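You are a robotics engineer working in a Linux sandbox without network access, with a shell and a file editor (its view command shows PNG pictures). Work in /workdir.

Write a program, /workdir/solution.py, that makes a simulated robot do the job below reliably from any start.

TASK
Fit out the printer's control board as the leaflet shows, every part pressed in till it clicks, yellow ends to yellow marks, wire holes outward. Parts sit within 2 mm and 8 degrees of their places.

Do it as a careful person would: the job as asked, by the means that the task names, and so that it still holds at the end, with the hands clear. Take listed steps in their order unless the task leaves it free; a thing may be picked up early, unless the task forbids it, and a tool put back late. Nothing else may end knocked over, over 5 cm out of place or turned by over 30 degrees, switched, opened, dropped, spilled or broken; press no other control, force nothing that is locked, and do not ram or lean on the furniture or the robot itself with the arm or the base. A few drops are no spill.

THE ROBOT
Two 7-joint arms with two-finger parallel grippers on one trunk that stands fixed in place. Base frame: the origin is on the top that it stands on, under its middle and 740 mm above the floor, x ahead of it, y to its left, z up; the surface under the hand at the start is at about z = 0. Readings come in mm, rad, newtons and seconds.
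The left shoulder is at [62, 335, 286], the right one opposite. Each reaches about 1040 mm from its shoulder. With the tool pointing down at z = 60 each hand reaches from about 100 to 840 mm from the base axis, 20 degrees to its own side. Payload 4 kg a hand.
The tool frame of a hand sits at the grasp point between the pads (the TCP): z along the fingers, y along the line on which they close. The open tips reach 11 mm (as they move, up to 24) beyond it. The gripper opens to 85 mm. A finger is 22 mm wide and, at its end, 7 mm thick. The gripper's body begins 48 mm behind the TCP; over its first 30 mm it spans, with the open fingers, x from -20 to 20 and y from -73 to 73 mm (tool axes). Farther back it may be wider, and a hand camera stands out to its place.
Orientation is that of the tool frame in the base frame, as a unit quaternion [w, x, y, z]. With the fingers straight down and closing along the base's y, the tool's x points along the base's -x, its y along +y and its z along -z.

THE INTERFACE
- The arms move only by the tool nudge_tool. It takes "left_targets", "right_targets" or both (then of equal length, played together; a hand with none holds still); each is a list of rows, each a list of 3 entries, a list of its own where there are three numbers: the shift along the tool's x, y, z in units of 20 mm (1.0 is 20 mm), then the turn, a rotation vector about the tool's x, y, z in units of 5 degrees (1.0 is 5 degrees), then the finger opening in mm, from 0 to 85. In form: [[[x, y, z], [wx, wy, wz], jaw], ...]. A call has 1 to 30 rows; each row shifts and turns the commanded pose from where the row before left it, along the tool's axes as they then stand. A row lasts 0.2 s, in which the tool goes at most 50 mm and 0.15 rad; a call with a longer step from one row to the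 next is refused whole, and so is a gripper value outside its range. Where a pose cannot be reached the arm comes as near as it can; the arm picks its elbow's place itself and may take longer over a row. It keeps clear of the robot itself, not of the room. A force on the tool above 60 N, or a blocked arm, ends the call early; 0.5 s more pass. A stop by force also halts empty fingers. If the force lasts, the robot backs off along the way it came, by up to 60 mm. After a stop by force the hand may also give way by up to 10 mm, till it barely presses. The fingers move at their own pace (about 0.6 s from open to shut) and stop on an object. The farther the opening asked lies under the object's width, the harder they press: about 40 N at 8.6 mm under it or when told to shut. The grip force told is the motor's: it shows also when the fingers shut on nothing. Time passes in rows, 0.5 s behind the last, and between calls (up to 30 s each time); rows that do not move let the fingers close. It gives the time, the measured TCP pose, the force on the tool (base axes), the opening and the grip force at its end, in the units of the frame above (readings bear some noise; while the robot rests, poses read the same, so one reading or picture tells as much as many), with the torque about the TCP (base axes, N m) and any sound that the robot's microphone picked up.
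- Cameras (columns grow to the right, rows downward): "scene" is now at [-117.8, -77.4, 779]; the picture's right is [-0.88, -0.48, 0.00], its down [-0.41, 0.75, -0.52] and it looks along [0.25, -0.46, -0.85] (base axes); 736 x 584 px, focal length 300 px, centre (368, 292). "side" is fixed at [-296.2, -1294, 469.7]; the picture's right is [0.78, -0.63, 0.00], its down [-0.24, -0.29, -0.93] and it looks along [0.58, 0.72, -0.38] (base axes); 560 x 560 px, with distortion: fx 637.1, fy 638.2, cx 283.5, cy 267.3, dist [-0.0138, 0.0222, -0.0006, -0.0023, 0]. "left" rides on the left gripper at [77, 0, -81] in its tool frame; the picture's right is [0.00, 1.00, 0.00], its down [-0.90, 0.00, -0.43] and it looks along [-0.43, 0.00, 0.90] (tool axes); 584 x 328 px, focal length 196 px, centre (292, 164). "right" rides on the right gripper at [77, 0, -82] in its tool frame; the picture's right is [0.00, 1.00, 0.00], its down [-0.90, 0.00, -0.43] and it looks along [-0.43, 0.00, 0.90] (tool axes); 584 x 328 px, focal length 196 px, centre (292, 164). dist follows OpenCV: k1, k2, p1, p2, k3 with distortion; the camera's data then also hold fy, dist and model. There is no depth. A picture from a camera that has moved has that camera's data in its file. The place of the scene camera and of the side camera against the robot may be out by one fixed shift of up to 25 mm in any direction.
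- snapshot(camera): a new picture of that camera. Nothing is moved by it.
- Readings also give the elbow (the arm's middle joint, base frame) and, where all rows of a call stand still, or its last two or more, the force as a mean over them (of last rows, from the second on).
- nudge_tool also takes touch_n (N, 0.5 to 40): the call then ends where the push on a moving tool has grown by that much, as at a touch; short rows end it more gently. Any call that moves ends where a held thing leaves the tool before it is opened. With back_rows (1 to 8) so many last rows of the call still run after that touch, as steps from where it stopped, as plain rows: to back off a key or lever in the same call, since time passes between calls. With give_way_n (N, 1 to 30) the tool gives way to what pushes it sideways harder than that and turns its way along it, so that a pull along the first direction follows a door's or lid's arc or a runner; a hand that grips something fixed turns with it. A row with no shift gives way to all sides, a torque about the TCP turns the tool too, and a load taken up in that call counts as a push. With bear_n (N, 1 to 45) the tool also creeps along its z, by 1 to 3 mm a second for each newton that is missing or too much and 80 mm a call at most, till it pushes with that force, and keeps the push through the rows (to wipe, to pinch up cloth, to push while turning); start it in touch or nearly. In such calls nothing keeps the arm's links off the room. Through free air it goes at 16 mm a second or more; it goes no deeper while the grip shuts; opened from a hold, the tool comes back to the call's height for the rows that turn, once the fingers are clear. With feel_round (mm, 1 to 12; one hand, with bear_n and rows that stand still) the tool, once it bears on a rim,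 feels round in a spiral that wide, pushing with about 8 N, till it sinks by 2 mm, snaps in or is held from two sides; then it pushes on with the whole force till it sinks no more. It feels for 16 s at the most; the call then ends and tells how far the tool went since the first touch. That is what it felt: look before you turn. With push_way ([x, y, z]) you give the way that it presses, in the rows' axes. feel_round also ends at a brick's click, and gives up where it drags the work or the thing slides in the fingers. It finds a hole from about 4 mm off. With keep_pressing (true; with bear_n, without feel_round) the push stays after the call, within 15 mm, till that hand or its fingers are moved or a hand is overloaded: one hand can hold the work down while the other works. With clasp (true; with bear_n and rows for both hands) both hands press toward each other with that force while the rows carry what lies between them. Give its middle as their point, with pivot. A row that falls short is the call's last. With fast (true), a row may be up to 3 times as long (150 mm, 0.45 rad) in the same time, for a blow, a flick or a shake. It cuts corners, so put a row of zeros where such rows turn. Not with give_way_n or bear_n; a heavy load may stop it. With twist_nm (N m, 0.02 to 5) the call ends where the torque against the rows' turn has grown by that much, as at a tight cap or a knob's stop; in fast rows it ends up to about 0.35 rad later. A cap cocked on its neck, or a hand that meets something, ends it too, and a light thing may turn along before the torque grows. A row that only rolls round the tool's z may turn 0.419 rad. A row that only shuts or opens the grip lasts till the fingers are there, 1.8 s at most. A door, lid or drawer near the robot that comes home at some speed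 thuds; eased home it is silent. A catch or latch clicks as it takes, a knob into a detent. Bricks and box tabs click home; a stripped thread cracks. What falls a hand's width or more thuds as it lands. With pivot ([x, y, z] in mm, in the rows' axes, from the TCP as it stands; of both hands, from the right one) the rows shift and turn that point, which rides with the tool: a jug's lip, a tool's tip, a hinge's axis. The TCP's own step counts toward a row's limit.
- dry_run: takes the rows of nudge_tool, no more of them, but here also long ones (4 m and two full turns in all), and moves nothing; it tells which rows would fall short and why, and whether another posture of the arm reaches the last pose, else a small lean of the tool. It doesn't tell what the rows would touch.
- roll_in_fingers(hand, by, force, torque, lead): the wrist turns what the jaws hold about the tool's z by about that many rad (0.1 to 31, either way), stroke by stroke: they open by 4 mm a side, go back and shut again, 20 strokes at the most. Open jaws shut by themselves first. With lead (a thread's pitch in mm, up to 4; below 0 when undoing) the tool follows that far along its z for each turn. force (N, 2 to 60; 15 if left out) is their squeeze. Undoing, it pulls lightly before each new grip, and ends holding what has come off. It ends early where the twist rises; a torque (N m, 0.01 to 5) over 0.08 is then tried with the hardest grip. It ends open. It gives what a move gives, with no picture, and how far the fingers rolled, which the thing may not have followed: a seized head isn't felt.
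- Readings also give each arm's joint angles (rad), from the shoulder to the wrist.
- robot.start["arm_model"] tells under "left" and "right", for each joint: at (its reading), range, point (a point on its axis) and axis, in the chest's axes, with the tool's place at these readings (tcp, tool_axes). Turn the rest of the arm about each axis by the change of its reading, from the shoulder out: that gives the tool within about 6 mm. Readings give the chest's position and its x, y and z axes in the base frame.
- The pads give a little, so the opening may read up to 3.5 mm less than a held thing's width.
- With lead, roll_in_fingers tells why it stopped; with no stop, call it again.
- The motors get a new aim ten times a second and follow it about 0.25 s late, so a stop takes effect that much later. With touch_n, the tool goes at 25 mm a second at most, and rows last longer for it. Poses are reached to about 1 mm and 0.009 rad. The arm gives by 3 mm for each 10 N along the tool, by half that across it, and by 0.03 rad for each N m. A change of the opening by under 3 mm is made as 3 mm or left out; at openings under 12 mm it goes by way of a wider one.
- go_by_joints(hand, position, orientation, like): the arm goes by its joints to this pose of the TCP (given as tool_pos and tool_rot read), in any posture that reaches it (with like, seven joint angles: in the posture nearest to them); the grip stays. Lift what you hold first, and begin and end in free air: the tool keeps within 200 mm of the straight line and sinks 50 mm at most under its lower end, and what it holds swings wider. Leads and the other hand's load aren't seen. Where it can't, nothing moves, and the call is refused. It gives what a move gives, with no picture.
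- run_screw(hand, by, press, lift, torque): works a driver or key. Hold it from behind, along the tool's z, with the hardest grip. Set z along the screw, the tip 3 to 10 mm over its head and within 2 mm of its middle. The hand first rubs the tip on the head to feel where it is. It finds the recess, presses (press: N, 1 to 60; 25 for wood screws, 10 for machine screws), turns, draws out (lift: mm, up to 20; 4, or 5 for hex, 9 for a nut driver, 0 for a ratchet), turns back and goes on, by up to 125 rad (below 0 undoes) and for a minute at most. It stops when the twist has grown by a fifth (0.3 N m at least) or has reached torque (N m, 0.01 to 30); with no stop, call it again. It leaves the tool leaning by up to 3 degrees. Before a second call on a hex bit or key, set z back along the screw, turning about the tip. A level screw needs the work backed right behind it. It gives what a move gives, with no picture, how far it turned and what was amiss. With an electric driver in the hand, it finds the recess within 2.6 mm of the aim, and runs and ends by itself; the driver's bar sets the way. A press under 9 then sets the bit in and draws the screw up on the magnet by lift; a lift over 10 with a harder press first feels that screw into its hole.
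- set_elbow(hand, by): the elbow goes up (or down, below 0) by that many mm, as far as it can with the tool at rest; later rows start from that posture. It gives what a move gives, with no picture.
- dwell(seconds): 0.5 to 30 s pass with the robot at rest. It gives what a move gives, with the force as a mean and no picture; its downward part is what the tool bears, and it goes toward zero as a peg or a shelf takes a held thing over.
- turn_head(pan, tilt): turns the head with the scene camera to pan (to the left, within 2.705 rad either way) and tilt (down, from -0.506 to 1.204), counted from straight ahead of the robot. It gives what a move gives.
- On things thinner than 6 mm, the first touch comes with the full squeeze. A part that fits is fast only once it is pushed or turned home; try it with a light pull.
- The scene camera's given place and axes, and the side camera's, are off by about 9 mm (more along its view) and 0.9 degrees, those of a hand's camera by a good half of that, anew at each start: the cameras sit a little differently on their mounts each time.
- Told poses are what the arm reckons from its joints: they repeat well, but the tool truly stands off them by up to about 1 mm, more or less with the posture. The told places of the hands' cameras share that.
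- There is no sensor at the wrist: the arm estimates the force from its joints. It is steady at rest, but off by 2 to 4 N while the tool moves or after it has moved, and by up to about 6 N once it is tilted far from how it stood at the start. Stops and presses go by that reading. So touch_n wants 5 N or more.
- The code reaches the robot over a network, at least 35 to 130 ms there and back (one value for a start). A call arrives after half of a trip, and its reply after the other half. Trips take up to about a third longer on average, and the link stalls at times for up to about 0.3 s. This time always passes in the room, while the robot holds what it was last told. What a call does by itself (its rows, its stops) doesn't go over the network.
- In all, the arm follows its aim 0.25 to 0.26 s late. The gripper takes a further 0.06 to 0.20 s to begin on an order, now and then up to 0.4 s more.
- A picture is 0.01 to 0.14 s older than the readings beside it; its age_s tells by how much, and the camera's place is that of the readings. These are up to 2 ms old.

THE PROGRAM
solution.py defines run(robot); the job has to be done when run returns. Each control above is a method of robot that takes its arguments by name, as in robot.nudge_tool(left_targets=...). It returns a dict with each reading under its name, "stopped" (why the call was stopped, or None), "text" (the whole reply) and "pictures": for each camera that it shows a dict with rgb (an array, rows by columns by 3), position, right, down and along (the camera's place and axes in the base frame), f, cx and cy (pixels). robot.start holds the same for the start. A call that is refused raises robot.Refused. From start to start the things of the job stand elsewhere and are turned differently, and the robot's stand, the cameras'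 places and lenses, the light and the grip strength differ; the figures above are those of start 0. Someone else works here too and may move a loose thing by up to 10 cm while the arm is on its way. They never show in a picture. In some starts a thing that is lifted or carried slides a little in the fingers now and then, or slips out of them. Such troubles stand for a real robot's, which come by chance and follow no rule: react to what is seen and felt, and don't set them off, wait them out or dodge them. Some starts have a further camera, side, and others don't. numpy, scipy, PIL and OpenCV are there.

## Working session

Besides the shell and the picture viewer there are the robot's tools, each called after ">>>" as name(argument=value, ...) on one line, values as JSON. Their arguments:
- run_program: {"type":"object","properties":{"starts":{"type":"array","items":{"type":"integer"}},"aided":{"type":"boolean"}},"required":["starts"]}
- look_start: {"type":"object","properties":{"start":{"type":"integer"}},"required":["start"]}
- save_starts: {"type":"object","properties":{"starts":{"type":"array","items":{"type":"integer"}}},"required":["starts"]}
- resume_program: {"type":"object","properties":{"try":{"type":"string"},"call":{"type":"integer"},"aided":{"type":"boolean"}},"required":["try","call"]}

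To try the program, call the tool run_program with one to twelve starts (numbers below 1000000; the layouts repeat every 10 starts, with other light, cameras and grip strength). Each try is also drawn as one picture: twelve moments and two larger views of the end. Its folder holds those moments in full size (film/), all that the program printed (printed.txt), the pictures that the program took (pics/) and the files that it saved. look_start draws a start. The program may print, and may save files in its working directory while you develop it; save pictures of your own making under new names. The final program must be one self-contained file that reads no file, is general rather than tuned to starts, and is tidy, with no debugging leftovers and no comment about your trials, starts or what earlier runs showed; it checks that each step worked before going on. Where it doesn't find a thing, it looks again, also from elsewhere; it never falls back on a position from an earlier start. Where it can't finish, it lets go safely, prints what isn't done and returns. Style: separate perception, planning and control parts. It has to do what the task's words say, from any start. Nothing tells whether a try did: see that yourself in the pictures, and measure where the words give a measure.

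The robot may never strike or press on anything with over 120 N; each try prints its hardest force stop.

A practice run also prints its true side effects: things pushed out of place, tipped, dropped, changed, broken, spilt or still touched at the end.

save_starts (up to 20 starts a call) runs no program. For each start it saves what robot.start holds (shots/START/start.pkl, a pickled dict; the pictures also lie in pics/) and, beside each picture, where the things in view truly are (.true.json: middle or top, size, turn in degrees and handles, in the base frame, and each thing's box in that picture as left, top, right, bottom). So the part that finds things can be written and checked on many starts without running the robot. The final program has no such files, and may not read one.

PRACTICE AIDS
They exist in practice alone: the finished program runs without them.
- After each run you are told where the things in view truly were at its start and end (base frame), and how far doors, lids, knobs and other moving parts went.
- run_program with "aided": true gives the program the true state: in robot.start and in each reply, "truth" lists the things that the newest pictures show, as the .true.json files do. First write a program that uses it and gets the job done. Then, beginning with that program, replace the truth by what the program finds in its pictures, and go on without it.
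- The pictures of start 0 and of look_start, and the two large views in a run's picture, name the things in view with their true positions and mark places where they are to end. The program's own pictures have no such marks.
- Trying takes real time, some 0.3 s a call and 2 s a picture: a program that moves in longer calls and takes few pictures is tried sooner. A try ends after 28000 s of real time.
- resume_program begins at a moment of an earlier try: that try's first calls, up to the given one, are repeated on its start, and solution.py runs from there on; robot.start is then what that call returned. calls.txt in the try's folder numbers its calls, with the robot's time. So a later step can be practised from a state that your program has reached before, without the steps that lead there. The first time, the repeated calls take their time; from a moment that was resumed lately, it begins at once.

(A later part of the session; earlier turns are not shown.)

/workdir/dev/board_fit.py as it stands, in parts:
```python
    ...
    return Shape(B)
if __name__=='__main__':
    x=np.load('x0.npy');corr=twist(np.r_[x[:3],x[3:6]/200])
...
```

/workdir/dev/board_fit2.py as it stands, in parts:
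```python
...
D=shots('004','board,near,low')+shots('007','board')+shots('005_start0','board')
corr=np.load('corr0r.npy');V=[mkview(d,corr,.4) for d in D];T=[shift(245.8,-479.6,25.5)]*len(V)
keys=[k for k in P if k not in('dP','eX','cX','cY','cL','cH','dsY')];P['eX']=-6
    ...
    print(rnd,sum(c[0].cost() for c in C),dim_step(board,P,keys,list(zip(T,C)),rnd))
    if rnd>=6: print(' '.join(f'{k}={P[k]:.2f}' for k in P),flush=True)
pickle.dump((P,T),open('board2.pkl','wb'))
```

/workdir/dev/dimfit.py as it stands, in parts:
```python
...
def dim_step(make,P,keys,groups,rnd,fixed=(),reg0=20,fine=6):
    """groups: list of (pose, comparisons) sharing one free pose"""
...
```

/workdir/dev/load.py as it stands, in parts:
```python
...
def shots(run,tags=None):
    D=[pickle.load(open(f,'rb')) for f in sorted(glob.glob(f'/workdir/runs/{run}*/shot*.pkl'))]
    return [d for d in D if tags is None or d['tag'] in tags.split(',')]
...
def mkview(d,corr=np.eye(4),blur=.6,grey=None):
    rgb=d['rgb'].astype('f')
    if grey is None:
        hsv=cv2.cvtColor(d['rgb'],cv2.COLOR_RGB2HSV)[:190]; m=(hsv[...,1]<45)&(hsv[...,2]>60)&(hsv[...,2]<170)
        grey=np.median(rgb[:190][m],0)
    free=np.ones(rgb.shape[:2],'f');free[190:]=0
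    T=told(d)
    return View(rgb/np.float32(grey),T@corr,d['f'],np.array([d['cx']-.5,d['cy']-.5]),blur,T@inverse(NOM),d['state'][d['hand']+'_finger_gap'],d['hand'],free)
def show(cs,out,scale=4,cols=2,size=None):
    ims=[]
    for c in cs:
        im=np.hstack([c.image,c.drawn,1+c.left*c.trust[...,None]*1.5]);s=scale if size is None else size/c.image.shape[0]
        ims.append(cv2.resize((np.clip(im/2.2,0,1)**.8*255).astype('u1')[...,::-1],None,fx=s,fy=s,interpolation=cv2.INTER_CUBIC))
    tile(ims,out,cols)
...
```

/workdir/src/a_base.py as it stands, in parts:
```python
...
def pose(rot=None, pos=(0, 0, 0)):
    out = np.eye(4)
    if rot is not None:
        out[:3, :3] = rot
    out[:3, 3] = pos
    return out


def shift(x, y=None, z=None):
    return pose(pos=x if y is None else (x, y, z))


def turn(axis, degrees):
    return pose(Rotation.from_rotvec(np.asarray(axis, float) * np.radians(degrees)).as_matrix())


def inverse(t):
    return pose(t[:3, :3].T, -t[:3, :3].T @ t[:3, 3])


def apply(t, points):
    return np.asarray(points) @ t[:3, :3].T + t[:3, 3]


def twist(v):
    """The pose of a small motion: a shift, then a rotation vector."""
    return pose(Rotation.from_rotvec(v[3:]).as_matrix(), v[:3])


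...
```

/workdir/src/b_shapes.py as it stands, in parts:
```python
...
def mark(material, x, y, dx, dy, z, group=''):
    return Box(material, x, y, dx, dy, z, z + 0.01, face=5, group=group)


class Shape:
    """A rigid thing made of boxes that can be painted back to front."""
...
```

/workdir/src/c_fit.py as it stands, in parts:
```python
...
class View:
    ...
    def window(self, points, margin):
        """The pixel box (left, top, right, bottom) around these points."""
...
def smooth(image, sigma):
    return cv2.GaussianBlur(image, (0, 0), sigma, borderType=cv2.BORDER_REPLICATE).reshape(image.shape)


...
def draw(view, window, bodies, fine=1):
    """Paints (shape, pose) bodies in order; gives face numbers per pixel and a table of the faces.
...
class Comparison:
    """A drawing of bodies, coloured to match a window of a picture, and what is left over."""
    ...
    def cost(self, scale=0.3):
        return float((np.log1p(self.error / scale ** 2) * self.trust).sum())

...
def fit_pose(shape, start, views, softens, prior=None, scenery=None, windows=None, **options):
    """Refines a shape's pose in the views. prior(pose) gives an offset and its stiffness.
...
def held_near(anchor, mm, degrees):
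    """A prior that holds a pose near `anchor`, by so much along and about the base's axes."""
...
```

View /workdir/start0/pics/000_scene.png

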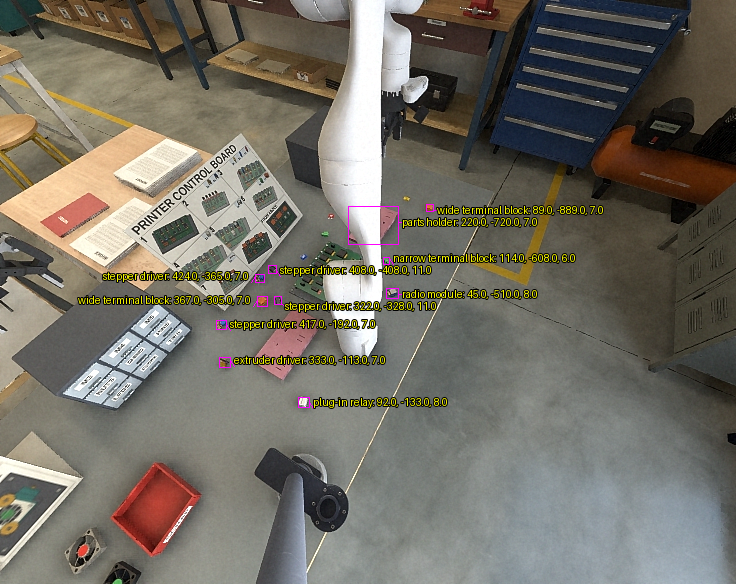

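```bash
cd /workdir/dev; cat sheet.py crops.py; cat board2.log; python3 -c "
from load import *
for r in ('003','004','006','007'):
    D=shots(r); print(r,[(i,d['tag'],d['hand'][0]) for i,d in enumerate(D)])
"
```

```text
import sys,glob,pickle,cv2,numpy as np
# sheet.py run tagprefix out cols scale [crop x0 y0 x1 y1]
run,pre,out,cols,sc=sys.argv[1],sys.argv[2],sys.argv[3],int(sys.argv[4]),float(sys.argv[5])
crop=list(map(int,sys.argv[6:10]))
ims=[]
for f in sorted(glob.glob(f'/workdir/runs/{run}*/shot*.pkl')):
    d=pickle.load(open(f,'rb'))
    if not any(d['tag'].startswith(p) for p in pre.split(',')): continue
    im=d['rgb'][...,::-1]
    if crop: im=im[crop[1]:crop[3],crop[0]:crop[2]]
    im=cv2.resize(im,None,fx=sc,fy=sc,interpolation=cv2.INTER_CUBIC)
    cv2.putText(im,f.split('/')[-2][-3:]+' '+f[-7:-4]+' '+d['tag'],(3,14),0,0.5,(0,255,255),1); ims.append(im)
h=max(i.shape[0] for i in ims);w=max(i.shape[1] for i in ims);rows=(len(ims)+cols-1)//cols
M=np.zeros((rows*h,cols*w,3),np.uint8)
for k,i in enumerate(ims): M[k//cols*h:k//cols*h+i.shape[0],k%cols*w:k%cols*w+i.shape[1]]=i
cv2.imwrite('/workdir/pics/'+out,M)
import sys,glob,pickle,cv2,numpy as np
# crops.py run out cols size half tag:x,y,z ...
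run,out,cols,size,half=sys.argv[1],sys.argv[2],int(sys.argv[3]),int(sys.argv[4]),float(sys.argv[5])
T={a.split(':')[0]:np.array(eval(a.split(':')[1]),float) for a in sys.argv[6:]}
ims=[]
for f in sorted(glob.glob(f'/workdir/runs/{run}*/shot*.pkl')):
    d=pickle.load(open(f,'rb'))
    if d['tag'] not in T: continue
    r=T[d['tag']]-d['position'];z=r@d['along'];u=d['cx']+d['f']*r@d['right']/z;v=d['cy']+d['f']*r@d['down']/z
    s=size/(2*half*d['f']/z)
    im=cv2.warpAffine(d['rgb'][...,::-1],np.array([[s,0,size/2-s*u],[0,s,size/2-s*v]]),(size,size),flags=cv2.INTER_CUBIC)
    im=(255*(im/255.)**.75).astype(np.uint8)
    cv2.putText(im,f[-7:-4]+' '+d['tag'],(3,14),0,0.5,(0,255,255),1); ims.append(im)
rows=(len(ims)+cols-1)//cols
M=np.zeros((rows*size,cols*size,3),np.uint8)
for k,i in enumerate(ims): M[k//cols*size:k//cols*size+size,k%cols*size:k%cols*size+size]=i
cv2.imwrite('/workdir/pics/'+out,M)
003 []
004 [(0, 'leaf', 'r'), (1, 'board', 'r'), (2, 'board', 'r'), (3, 'board', 'r'), (4, 'board', 'r'), (5, 'board', 'r'), (6, 'board', 'r'), (7, 'board', 'r'), (8, 'low', 'r'), (9, 'low', 'r'), (10, 'near', 'r'), (11, 'low', 'r'), (12, 'low', 'r'), (13, 'low', 'r')]
006 [(0, 'radio', 'r'), (1, 'narrow', 'r'), (2, 'narrow', 'r'), (3, 'narrow', 'r'), (4, 'narrow', 'r'), (5, 'narrow', 'r'), (6, 'wide', 'r'), (7, 'wide', 'r'), (8, 'wide', 'r'), (9, 'wide', 'r'), (10, 'wide', 'r'), (11, 'wide', 'r'), (12, 'wide', 'r'), (13, 'wide', 'r'), (14, 'fuse', 'r'), (15, 'fuse', 'r'), (16, 'fuse', 'r'), (17, 'fuse', 'r'), (18, 'fuse', 'r'), (19, 'fuse', 'r'), (20, 'fuse', 'r'), (21, 'extr', 'l'), (22, 'extr', 'l'), (23, 'extr', 'l'), (24, 'extr', 'l'), (25, 'extr', 'l'), (26, 'extr', 'l'), (27, 'extr', 'l'), (28, 'relay', 'l'), (29, 'relay', 'l'), (30, 'relay', 'l'), (31, 'relay', 'l'), (32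, 'drvup', 'l'), (33, 'drvup', 'l'), (34, 'drv', 'l'), (35, 'drv', 'l'), (36, 'drv', 'l'), (37, 'drv', 'l')]
007 [(0, 'grip', 'r'), (1, 'grip', 'r'), (2, 'grip', 'r'), (3, 'mast', 'r'), (4, 'bridge', 'r'), (5, 'leaf', 'r'), (6, 'leaf', 'r'), (7, 'leaf', 'r'), (8, 'leaf', 'r'), (9, 'leaf', 'r'), (10, 'board', 'r'), (11, 'board', 'r'), (12, 'board', 'r'), (13, 'finger', 'r'), (14, 'finger', 'r'), (15, 'finger', 'r'), (16, 'finger', 'r'), (17, 'finger', 'r'), (18, 'radio', 'r')]
```

```bash
cd /workdir/dev; python3 crops.py 006 c1.png 7 200 19 narrow:114,-608,6 wide:367,-305,7 fuse:358,-499,3 radio:45,-510,8; python3 sheet.py 007 leaf l1.png 2 1.6 60 0 520 200
```

```text
(no output)
```

View /workdir/pics/c1.png

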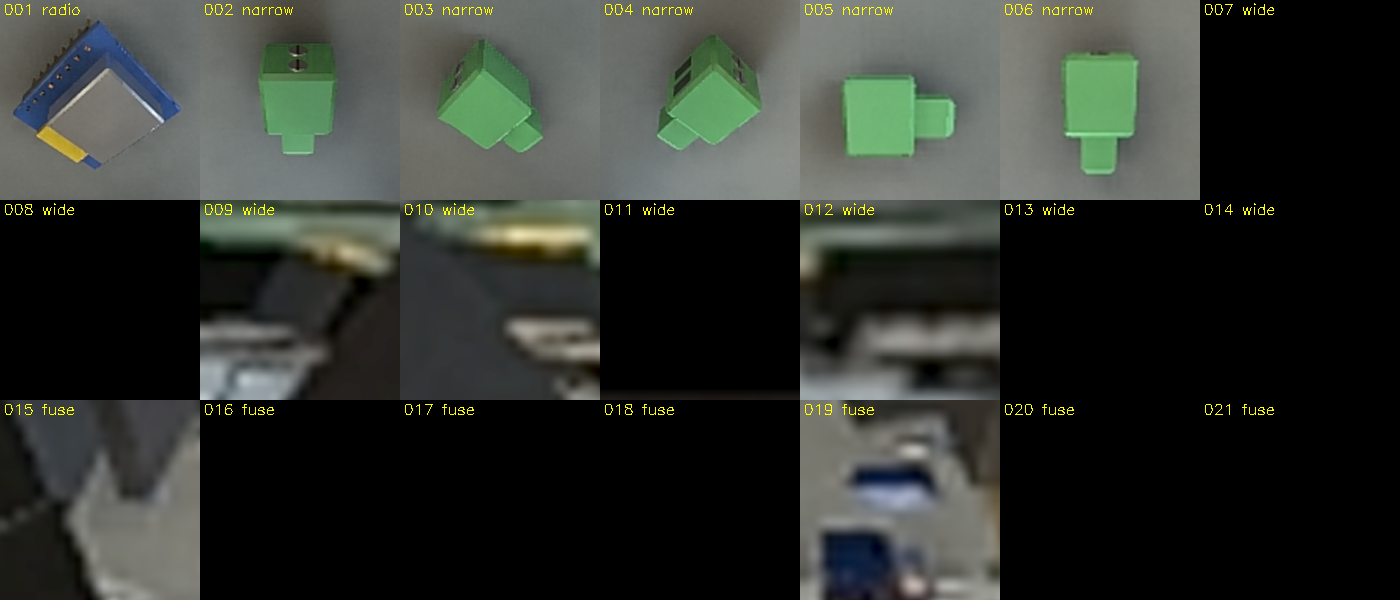

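View /workdir/pics/l1.png

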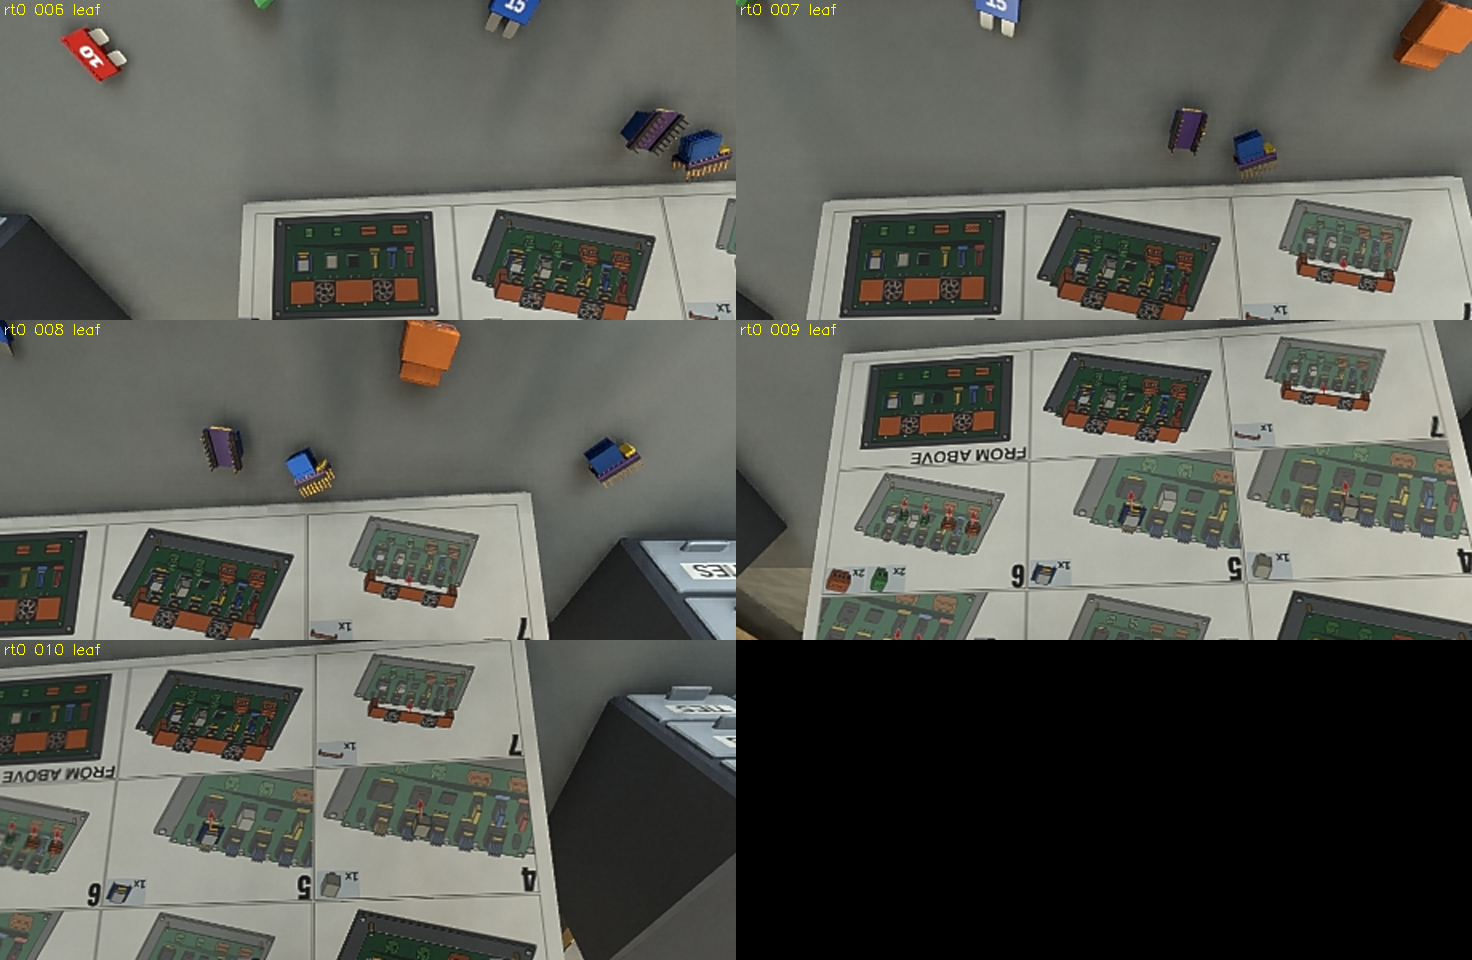

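```bash
cd /workdir/dev; python3 crops.py 006 c1.png 8 180 19 wide:89,-889,7 fuse:181,-902,3 extr:333,-113,7 relay:92,-133,8 drvup:322,-328,11 drv:417,-192,7; cat board2.log
```

```text
(no output)
```

View /workdir/pics/c1.png

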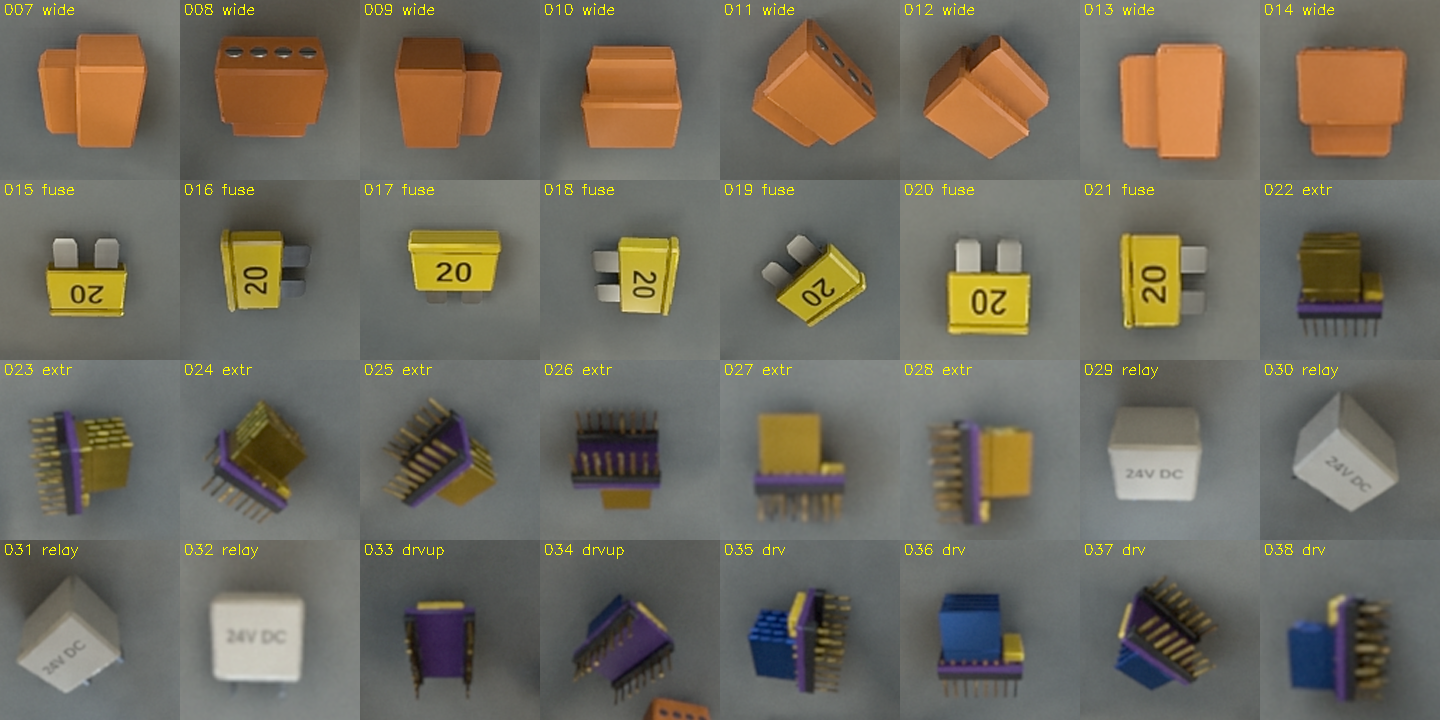

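```bash
cd /workdir/dev; while pgrep -f board_fit2.py >/dev/null; do sleep 5; done; cat board2.log
```

```text
0 88919.9228515625 0.10939338603109838
1 87391.83276367188 0.08213453709354596
2 86461.33081054688 0.12518285230159248
3 85989.86279296875 0.06656659803171802
4 85779.94384765625 0.11512796558235006
5 85616.02954101562 0.051307046243484394
6 85500.16528320312 0.0962624680031537
bx=61.73 by=95.71 dX=35.47 dP=30.00 dW=17.83 dL=23.14 dH=8.51 dS=6.34 dsL=18.43 dsW=0.96 mX=21.48 mL=4.34 mW=16.10 rX=-4.14 rY=-69.99 rL=23.82 rW=26.90 rH=8.45 rS=10.99 rsL=18.63 rmX=-18.50 rmL=4.34 rmW=16.01 eX=-6.00 eY=-30.05 eL=21.89 eW=17.87 eH=7.91 eS=6.00 esL=6.16 esW=0.93 cX=-6.39 cY=0.23 cL=16.12 cH=0.95 fX=-4.12 f1=30.02 f2=54.04 f3=78.09 fL=21.60 fW=8.93 fH=8.84 fS=4.58 fsL=5.33 fsW=0.90 lX=-20.14 lL=6.59 lW=15.12 tX=-48.07 t1=-62.00 t2=-22.07 t3=21.96 t4=65.97 tL=11.96 tH=9.89 nW=13.29 wW=23.43 tT=2.45 pX=35.93 pY=84.18 pL=11.61 pW=6.54 pH=8.92 dsX=0.31 rsX=0.03 esX=-0.09 fsX=-0.03 nL=11.95 nT=2.45 nU=2.52 tU=2.54 mH=0.09 bX=0.23 dsY=0.00
7 85498.2919921875 0.044461186279949036
bx=61.73 by=95.68 dX=35.50 dP=30.00 dW=17.88 dL=23.18 dH=8.48 dS=6.37 dsL=18.48 dsW=0.96 mX=21.48 mL=4.34 mW=16.10 rX=-4.10 rY=-70.00 rL=23.82 rW=26.91 rH=8.43 rS=11.02 rsL=18.63 rmX=-18.48 rmL=4.36 rmW=15.99 eX=-6.00 eY=-30.04 eL=21.88 eW=17.93 eH=7.89 eS=6.01 esL=6.15 esW=0.94 cX=-6.39 cY=0.23 cL=16.12 cH=0.95 fX=-4.11 f1=30.03 f2=54.03 f3=78.10 fL=21.61 fW=8.98 fH=8.83 fS=4.62 fsL=5.31 fsW=0.91 lX=-20.18 lL=6.55 lW=15.10 tX=-48.06 t1=-62.00 t2=-22.07 t3=21.92 t4=65.92 tL=11.96 tH=9.93 nW=13.32 wW=23.43 tT=2.45 pX=35.90 pY=84.13 pL=11.66 pW=6.53 pH=8.89 dsX=0.30 rsX=0.00 esX=-0.05 fsX=-0.02 nL=11.96 nT=2.46 nU=2.54 tU=2.57 mH=0.04 bX=0.22 dsY=0.00
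```

```bash
cd /workdir/dev; cat > parts0.py <<'EOF'
from dimfit import *
def NS(P): return type('o',(),P)
def driver(P,col='navy'):
    g=NS(P)
    B=[Box('purple',0,0,g.L,g.W,g.hh,g.pt),Box(col,g.sx,0,g.sL,g.sW,g.pt,g.H),Box('yellow',g.yx,0,g.yL,g.yW,g.pt,g.yH)]
    for s in(-1,1):
        B+=[Box('black',0,s*6.35,g.hL,g.hW,0,g.hh)]+[Box('pins',(i-3.5)*2.54,s*6.35,.64,.64,-g.pin,0) for i in range(8)]
    return Shape(B)
PD=dict(L=20.3,W=15.2,hh=2.5,pt=4.1,sx=2.5,sL=14,sW=11,H=16,yx=-7.7,yL=4.5,yW=10,yH=7,hL=20.3,hW=2.5,pin=6)
def fuse(P,col='yellow'):
    g=NS(P)
    return Shape([Box(col,0,0,g.L,g.W,0,g.h,bevel=.3),Box(col,0,0,g.cL,g.cW,g.h,g.H,bevel=.3,group='cap')]+[Box('metal',s*g.bx,0,g.bL,.7,-g.pin,0,taper=(1,0,1)) for s in(-1,1)]
      +[Box('any',0,s*(g.W/2+.005),8,.01,3,8.5,face=2+(s>0)) for s in(-1,1)])
PF=dict(L=18.5,W=4.5,h=11,cL=19,cW=5.6,H=13,bx=4.6,bL=5.2,pin=7)
def block(P,n,col):
    g=NS(P)
    B=[Box(col,0,0,g.L,g.W,0,g.H,bevel=g.bev),Box(col,g.tx,0,g.tL,g.tW,-g.pin,0,taper=(g.tp,g.tp,g.tz),group='t')]
    for i in range(n):
        y=(i-(n-1)/2)*5.08
        B+=[mark('any',g.sx,y,3.6,3.6,g.H),Box('hole',-g.L/2-.005,y,.01,g.hW,g.h0,g.h1,face=0)]
    return Shape(B)
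PW=dict(L=14,W=22.3,H=14,bev=.8,tx=0,tL=6.8,tW=18,pin=8,tp=.8,tz=1.5,sx=0,hW=3.6,h0=3,h1=8)
PN=dict(PW,W=12.2,tW=8)
def relay(P):
    g=NS(P)
    return Shape([Box('white',0,0,g.L,g.W,0,g.H,bevel=g.bev)]+[Box('metal',s*6,0,.8,6,-g.pin,0,taper=(0,1,1)) for s in(-1,1)]
      +[Box('any',0,s*(g.W/2+.005),13,.01,6,10,face=2+(s>0)) for s in(-1,1)])
PR=dict(L=19,W=15.6,H=16,bev=.8,pin=6)
def radio(P):
    g=NS(P)
    B=[Box('navy',g.x,0,g.L,g.W,g.hh,g.pt),Box('metal',g.sx,0,g.sL,g.sW,g.pt,g.H,bevel=.4),Box('yellow',g.yx,0,g.yL,g.yW,g.pt,g.yH)]
    for s in(-1,1):
        B+=[Box('black',0,s*11,g.hL,2.5,0,g.hh)]+[Box('pins',(i-3.5)*2.54,s*11,.64,.64,-g.pin,0) for i in range(8)]
    return Shape(B)
PO=dict(x=0,L=26,W=25,hh=2.5,pt=4.1,sx=2,sL=18,sW=16,H=10,yx=-10.5,yL=4,yW=12,yH=6,hL=20.3,pin=6)
def rest(shape,R,xy):
    T=pose(R);p=apply(T,shape.corners.reshape(-1,3));c=apply(T,shape.outline.mean(0))
    return shift(xy[0]-c[0],xy[1]-c[1],-p[:,2].min())@T
def search(shape,V,xy,Rs,step=30):
    out=[]
    for R in Rs:
        for a in range(0,360,step):
            T=rest(shape,(turn(EZ,a)@R)[:3,:3],xy)
            out.append((sum(Comparison(v,v.window(np.r_[xy,8]+17*(2*CORNER_BITS-1),0),[(shape,T)],1.5,1,true_colours=True).cost() for v in V),T))
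    out.sort(key=lambda o:o[0]);return out
def fitall(name,make,P,V,xy,Rs,fixed=(),rounds=8):
    S=make(P);o=search(S,V[:3],xy,Rs);res=[]
    for _,T in o[:4]:
        T,_,c=fit_pose(S,T,V,[2.5,1.5,.7],true_colours=True,windows=[v.window(np.r_[xy,8]+17*(2*CORNER_BITS-1),0) for v in V]);res.append((sum(x.cost() for x in c),T))
    res.sort(key=lambda o:o[0]);print(name,[round(r[0]) for r in res]);T=res[0][1]
    keys=[k for k in P if k not in fixed];Ts=[T]*len(V)
    for r in range(rounds):
        S=make(P);C=[]
        T,_,_=fit_pose(S,T,V,[0])
        for i,v in enumerate(V):
            Ts[i],_,c=fit_pose(S,T,[v],[.7,0],prior=held_near(T,.25,.3));C.append(c)
        dim_step(make,P,keys,[(T0,c) for T0,c in zip(Ts,C)][:0]+[(T,[x for c in C for x in c])],r,fine=4) if 0 else dim_step2(make,P,keys,T,Ts,C,r)
    print(name,' '.join(f'{k}={P[k]:.2f}' for k in P),'centre',apply(T,S.outline.mean(0)),'z',T[2,:3],flush=True)
    return [c[0] for c in C]
def dim_step2(make,P,keys,T,Ts,C,rnd,fine=5):
    "one common pose, and a small free shift for each view"
    n=len(keys);m=n+6;H=np.eye(m)*1e-3;H[:n,:n]+=np.eye(n)*6;G=np.zeros(m);e=.3*(-1)**rnd
    S=make(P);SS=[make({**P,k:P[k]+e}) for k in keys]
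    for Ti,(c,) in zip(Ts,C):
        labs=np.unique(c.table[:,1])
        cols=np.array([c.colours.get(l,np.median(c.image.reshape(-1,3)[c.ids.ravel()==0],0)) for l in range(len(labs))],'f')
        def img(S,Ti):
            ids,tab=draw(c.view,c.window,c.bodies[:-1]+[(S,Ti)],fine)
            lut=cols[np.searchsorted(labs,tab[:,1]).clip(0,len(labs)-1)]
            return smooth(np.dstack([cv2.resize(lut[:,k][ids],None,fx=1/fine,fy=1/fine,interpolation=cv2.INTER_AREA) for k in range(3)]),c.sigma)
        w=np.repeat((c.trust/(.06+c.error)).ravel(),3)/max(1,c.sigma**2);base=img(S,Ti)
        J=[((img(s,Ti)-base)/e).ravel() for s in SS]
        J+=[((img(S,Ti@twist(a*s*np.sign(e)))-base)/e).ravel() for a,s in zip(np.eye(6),[.3]*3+[.3/S.radius]*3)]
        J=np.array(J+J[n:n+3]);h=(J*w)@J.T;g=(J*w)@c.left.ravel()
        g[m:]-=(inverse(T)@Ti)[:3,3]/.25**2;h[m:,m:]+=np.eye(3)/.25**2
        K=h[:m,m:]@np.linalg.inv(h[m:,m:]);H+=h[:m,:m]-K@h[m:,:m];G+=g[:m]-K@g[m:]
    d=np.linalg.solve(H,G)
    for k,x in zip(keys,d): P[k]+=float(np.clip(x*1.2,-.6,.6))
if __name__=='__main__':
    corr=np.load('corr0r.npy');X=lambda a:turn(EX,a);Y=lambda a:turn(EY,a)
    V=lambda t:[mkview(d,corr,.45) for d in shots('006',t)]
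    C=fitall('wide',lambda P:block(P,4,'orange'),PW,V('wide'),(89,-889),[Y(90),Y(-90)],('hW','h0','h1','sx'))[::2]
    C+=fitall('narrow',lambda P:block(P,2,'green'),PN,V('narrow'),(114,-608),[X(90),X(-90)],('sx',))[::2]
    C+=fitall('fuse',fuse,PF,V('fuse'),(181,-902),[X(87)])[::2]
    show(C,'p1.png',cols=3,size=150)
EOF
time python3 parts0.py
```

```text
wide [9939, 10117, 19304, 20153]
wide L=13.46 W=22.38 H=14.17 bev=0.80 tx=0.06 tL=6.60 tW=18.33 pin=8.03 tp=1.21 tz=1.58 sx=0.00 hW=3.60 h0=3.00 h1=8.00 centre [  88.98 -888.82    6.47] z [ 1.   -0.    0.01]
narrow [2065, 2317, 5458, 5506]
narrow L=13.83 W=12.80 H=13.59 bev=0.50 tx=0.01 tL=6.94 tW=8.94 pin=7.95 tp=0.65 tz=1.42 sx=0.00 hW=2.99 h0=2.85 h1=7.64 centre [ 114.17 -607.77    4.93] z [-0.02 -1.    0.01]
fuse [9547, 9582, 9703, 26044]
fuse L=18.46 W=4.28 h=10.99 cL=18.86 cW=5.62 H=12.87 bx=4.58 bL=5.15 pin=6.50 centre [ 181.77 -901.37    2.36] z [-0.    1.    0.04]
real	0m14.747s
user	0m22.031s
sys	0m0.243s
```

View /workdir/pics/p1.png

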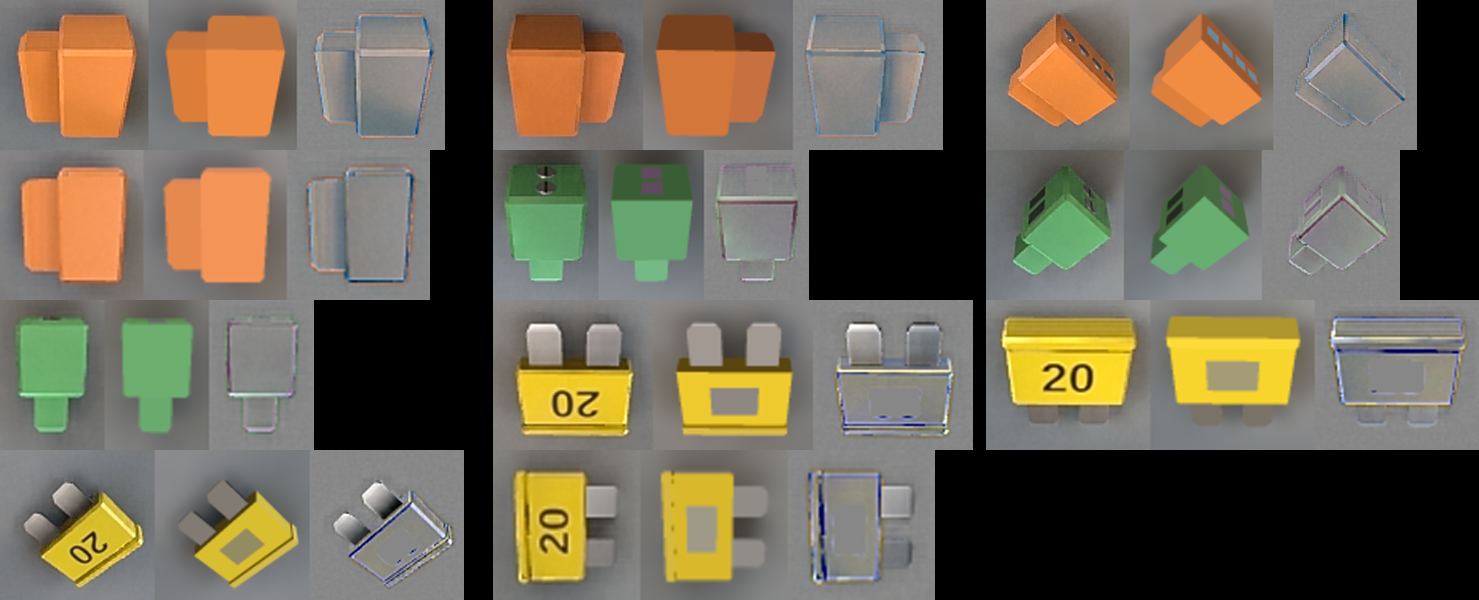

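```bash
cd /workdir; cat listtruth.py; python3 - <<'EOF'
import json,glob,pickle
for f in sorted(glob.glob('/workdir/shots/0/pics/*.true.json'))[:4]:
    d=json.load(open(f)); 
    print(f,type(d))
    L=d if isinstance(d,list) else d.get('things',d)
    for t in L:
        if not any(k in t['name'] for k in('driver','fuse','block','relay','radio')): print('  ',t)
EOF
cd dev; python3 sheet.py 007 grip,bridge,radio g1.png 3 0.85
```

```text
import json,glob,sys
for s in map(int,sys.argv[1:]):
    seen={}
    for f in sorted(glob.glob(f'shots/{s}/pics/*.true.json')):
        d=json.load(open(f))
        for t in d['things']:
            k=(t['name'],tuple(t.get('centre',t.get('top',[]))))
            seen[k]=t
    print('START',s)
    for k in sorted(seen):
        t=dict(seen[k]); t.pop('box',None)
        print('  ',' '.join(f'{v}' if a=='name' else f'{a}={v}' for a,v in t.items()))
/workdir/shots/0/pics/000_left.true.json <class 'dict'>
   {'name': 'fan bridge', 'centre': [383.0, -822.0, 16.0], 'size': [176.0, 32.0, 39.0], 'yaw': -95.0, 'tilt': 90, 'foot_top_z': [0.0, 32.0]}
   {'name': 'parts holder', 'centre': [220.0, -720.0, 7.0], 'size': [180.0, 96.0, 13.0], 'yaw': -90.0, 'tilt': 0, 'foot_top_z': [0.0, 13.0]}
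/workdir/shots/0/pics/000_right.true.json <class 'dict'>
   {'name': 'fan bridge', 'centre': [383.0, -822.0, 16.0], 'size': [176.0, 32.0, 39.0], 'yaw': -95.0, 'tilt': 90, 'foot_top_z': [0.0, 32.0], 'box': [229, 190, 315, 219]}
   {'name': 'parts holder', 'centre': [220.0, -720.0, 7.0], 'size': [180.0, 96.0, 13.0], 'yaw': -90.0, 'tilt': 0, 'foot_top_z': [0.0, 13.0], 'box': [276, 100, 381, 154]}
/workdir/shots/0/pics/000_scene.true.json <class 'dict'>
   {'name': 'fan bridge', 'centre': [383.0, -822.0, 16.0], 'size': [176.0, 32.0, 39.0], 'yaw': -95.0, 'tilt': 90, 'foot_top_z': [0.0, 32.0]}
   {'name': 'parts holder', 'centre': [220.0, -720.0, 7.0], 'size': [180.0, 96.0, 13.0], 'yaw': -90.0, 'tilt': 0, 'foot_top_z': [0.0, 13.0], 'box': [348, 206, 398, 244]}
/workdir/shots/0/pics/000_side.true.json <class 'dict'>
   {'name': 'fan bridge', 'centre': [383.0, -822.0, 16.0], 'size': [176.0, 32.0, 39.0], 'yaw': -95.0, 'tilt': 90, 'foot_top_z': [0.0, 32.0], 'box': [412, 312, 520, 387]}
   {'name': 'parts holder', 'centre': [220.0, -720.0, 7.0], 'size': [180.0, 96.0, 13.0], 'yaw': -90.0, 'tilt': 0, 'foot_top_z': [0.0, 13.0], 'box': [265, 324, 400, 404]}
```

View /workdir/pics/g1.png

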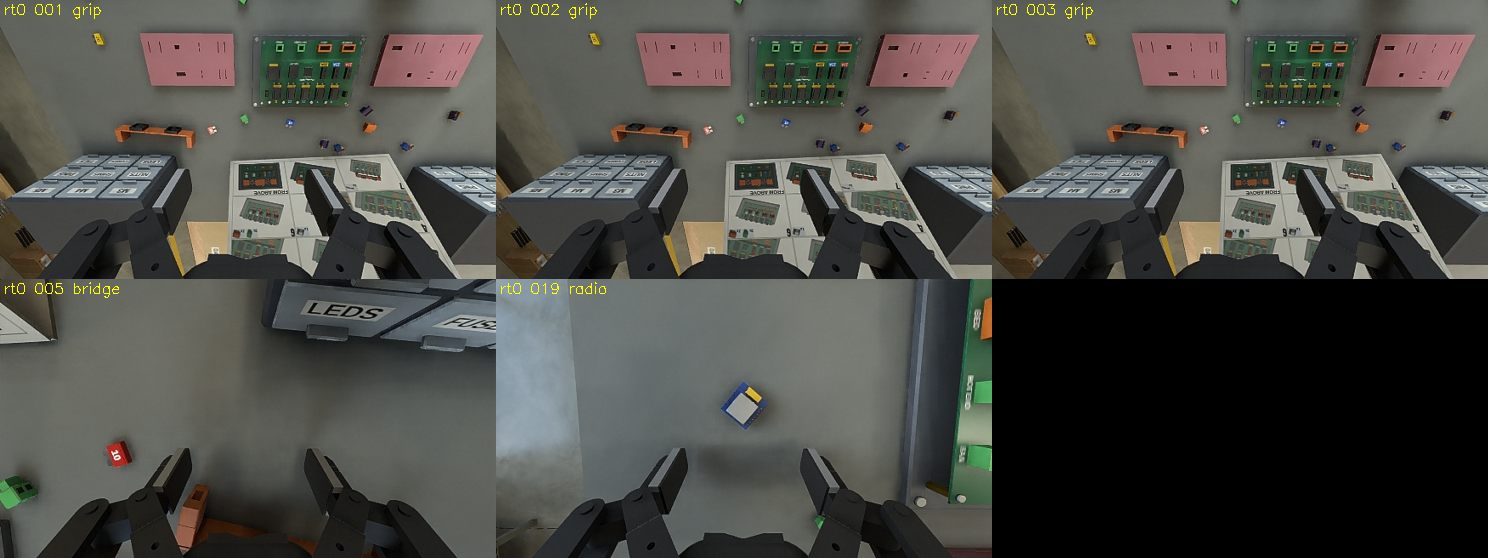

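```bash
cd /workdir/dev; cat > truth.py <<'EOF'
import json,glob,pickle
def things(s):
    seen={}
    for f in sorted(glob.glob(f'/workdir/runs/005_start{s%10}/shot*.pkl')):
        for t in pickle.load(open(f,'rb'))['truth'] or []:
            t=dict(t);t.pop('box',None);seen[(t['name'],tuple(round(x/20) for x in t.get('centre',t.get('top',[]))))]=t
    return list(seen.values())
if __name__=='__main__':
    A={s:things(s) for s in range(10)};pickle.dump(A,open('truth.pkl','wb'))
    for s in A:
        print(s,sum(any(k in t['name'] for k in('driver','fuse','block','relay','radio','bridge')) for t in A[s]))
        for t in A[s]:
            if not any(k in t['name'] for k in('driver','fuse','block','relay','radio')): print('   ',t['name'],t.get('centre',t.get('top')),t['size'],t.get('yaw'),t.get('tilt'))
EOF
python3 truth.py
```

```text
0 15
    fan bridge [383.0, -822.0, 16.0] [176.0, 32.0, 39.0] -95.0 90
    parts holder [220.0, -720.0, 7.0] [180.0, 96.0, 13.0] -90.0 0
    parts holder [220.0, -240.0, 7.0] [180.0, 96.0, 13.0] -90.0 0
    leaflet [549.0, -432.0, 133.0] [420.0, 193.0, 265.0] -87.0 0
1 15
    fan bridge [328.0, -625.0, 16.0] [176.0, 32.0, 39.0] -87.0 90
    parts holder [170.0, -770.0, 7.0] [180.0, 96.0, 13.0] -90.0 0
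    leaflet [504.0, -510.0, 133.0] [420.0, 193.0, 265.0] -95.0 0
    parts holder [170.0, -290.0, 7.0] [180.0, 96.0, 13.0] -90.0 0
    scrap tray [185.0, 130.0, 15.0] [110.0, 120.0, 30.0] -90.0 0
    thing [505.0, -70.0, 83.0] [249.0, 170.0, 165.0] 90.0 0
2 15
    fan bridge [334.0, -499.0, 20.0] [176.0, 32.0, 39.0] -90.0 0
    parts holder [220.0, -520.0, 7.0] [180.0, 96.0, 13.0] -90.0 0
    parts holder [220.0, -40.0, 7.0] [180.0, 96.0, 13.0] -90.0 0
    leaflet [555.0, -186.0, 133.0] [420.0, 193.0, 265.0] -100.0 0
3 15
    fan bridge [319.0, -482.0, 16.0] [176.0, 32.0, 39.0] 89.0 90
    thing [524.0, -620.0, 83.0] [249.0, 170.0, 165.0] 90.0 0
    thing [555.0, 280.0, 83.0] [249.0, 170.0, 165.0] 90.0 0
    parts holder [220.0, -420.0, 7.0] [180.0, 96.0, 13.0] -90.0 0
    parts holder [220.0, 60.0, 7.0] [180.0, 96.0, 13.0] -90.0 0
    leaflet [538.0, -89.0, 133.0] [420.0, 193.0, 265.0] -85.0 0
4 15
    fan bridge [360.0, -428.0, 16.0] [176.0, 32.0, 39.0] 75.0 90
    thing [525.0, -620.0, 83.0] [249.0, 170.0, 165.0] 90.0 0
    parts holder [220.0, -420.0, 7.0] [180.0, 96.0, 13.0] -90.0 0
    parts holder [220.0, 60.0, 7.0] [180.0, 96.0, 13.0] -90.0 0
    leaflet [498.0, -106.0, 133.0] [420.0, 193.0, 265.0] -91.0 0
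5 15
    fan bridge [320.0, -797.0, 16.0] [176.0, 32.0, 39.0] 90.0 90
    parts holder [170.0, -770.0, 7.0] [180.0, 96.0, 13.0] -90.0 0
    leaflet [485.0, -506.0, 133.0] [420.0, 193.0, 265.0] -91.0 0
    parts holder [170.0, -290.0, 7.0] [180.0, 96.0, 13.0] -90.0 0
    scrap tray [185.0, 130.0, 15.0] [110.0, 120.0, 30.0] -90.0 0
    thing [505.0, -70.0, 83.0] [249.0, 170.0, 165.0] 90.0 0
    leaflet [469.0, 390.0, 133.0] [420.0, 193.0, 265.0] -90.0 0
6 15
    fan bridge [320.0, -752.0, 16.0] [176.0, 32.0, 39.0] -85.0 90
    parts holder [170.0, -770.0, 7.0] [180.0, 96.0, 13.0] -90.0 0
    leaflet [500.0, -431.0, 133.0] [420.0, 193.0, 265.0] -93.0 0
    parts holder [170.0, -290.0, 7.0] [180.0, 96.0, 13.0] -90.0 0
    scrap tray [185.0, 130.0, 15.0] [110.0, 120.0, 30.0] -90.0 0
    thing [505.0, -70.0, 83.0] [249.0, 170.0, 165.0] 90.0 0
7 15
    fan bridge [43.0, -482.0, 16.0] [176.0, 32.0, 39.0] -93.0 90
    thing [525.0, -620.0, 83.0] [249.0, 170.0, 165.0] 90.0 0
    parts holder [220.0, -420.0, 7.0] [180.0, 96.0, 13.0] -90.0 0
    parts holder [220.0, 60.0, 7.0] [180.0, 96.0, 13.0] -90.0 0
    leaflet [549.0, -145.0, 133.0] [420.0, 193.0, 265.0] -96.0 0
8 15
    fan bridge [307.0, -430.0, 20.0] [176.0, 32.0, 39.0] -85.0 0
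    thing [524.0, -620.0, 83.0] [249.0, 170.0, 165.0] 90.0 0
    parts holder [220.0, -420.0, 7.0] [180.0, 96.0, 13.0] -90.0 0
    parts holder [220.0, 60.0, 7.0] [180.0, 96.0, 13.0] -90.0 0
    leaflet [549.0, -237.0, 133.0] [420.0, 193.0, 265.0] -89.0 0
9 15
    fan bridge [371.0, -547.0, 16.0] [176.0, 32.0, 39.0] -72.0 90
    thing [525.0, -620.0, 83.0] [249.0, 170.0, 165.0] 90.0 0
    parts holder [211.0, -433.0, 7.0] [180.0, 96.0, 13.0] -90.0 0
    parts holder [220.0, 60.0, 7.0] [180.0, 96.0, 13.0] -90.0 0
    leaflet [541.0, -163.0, 133.0] [420.0, 193.0, 265.0] -94.0 0
```

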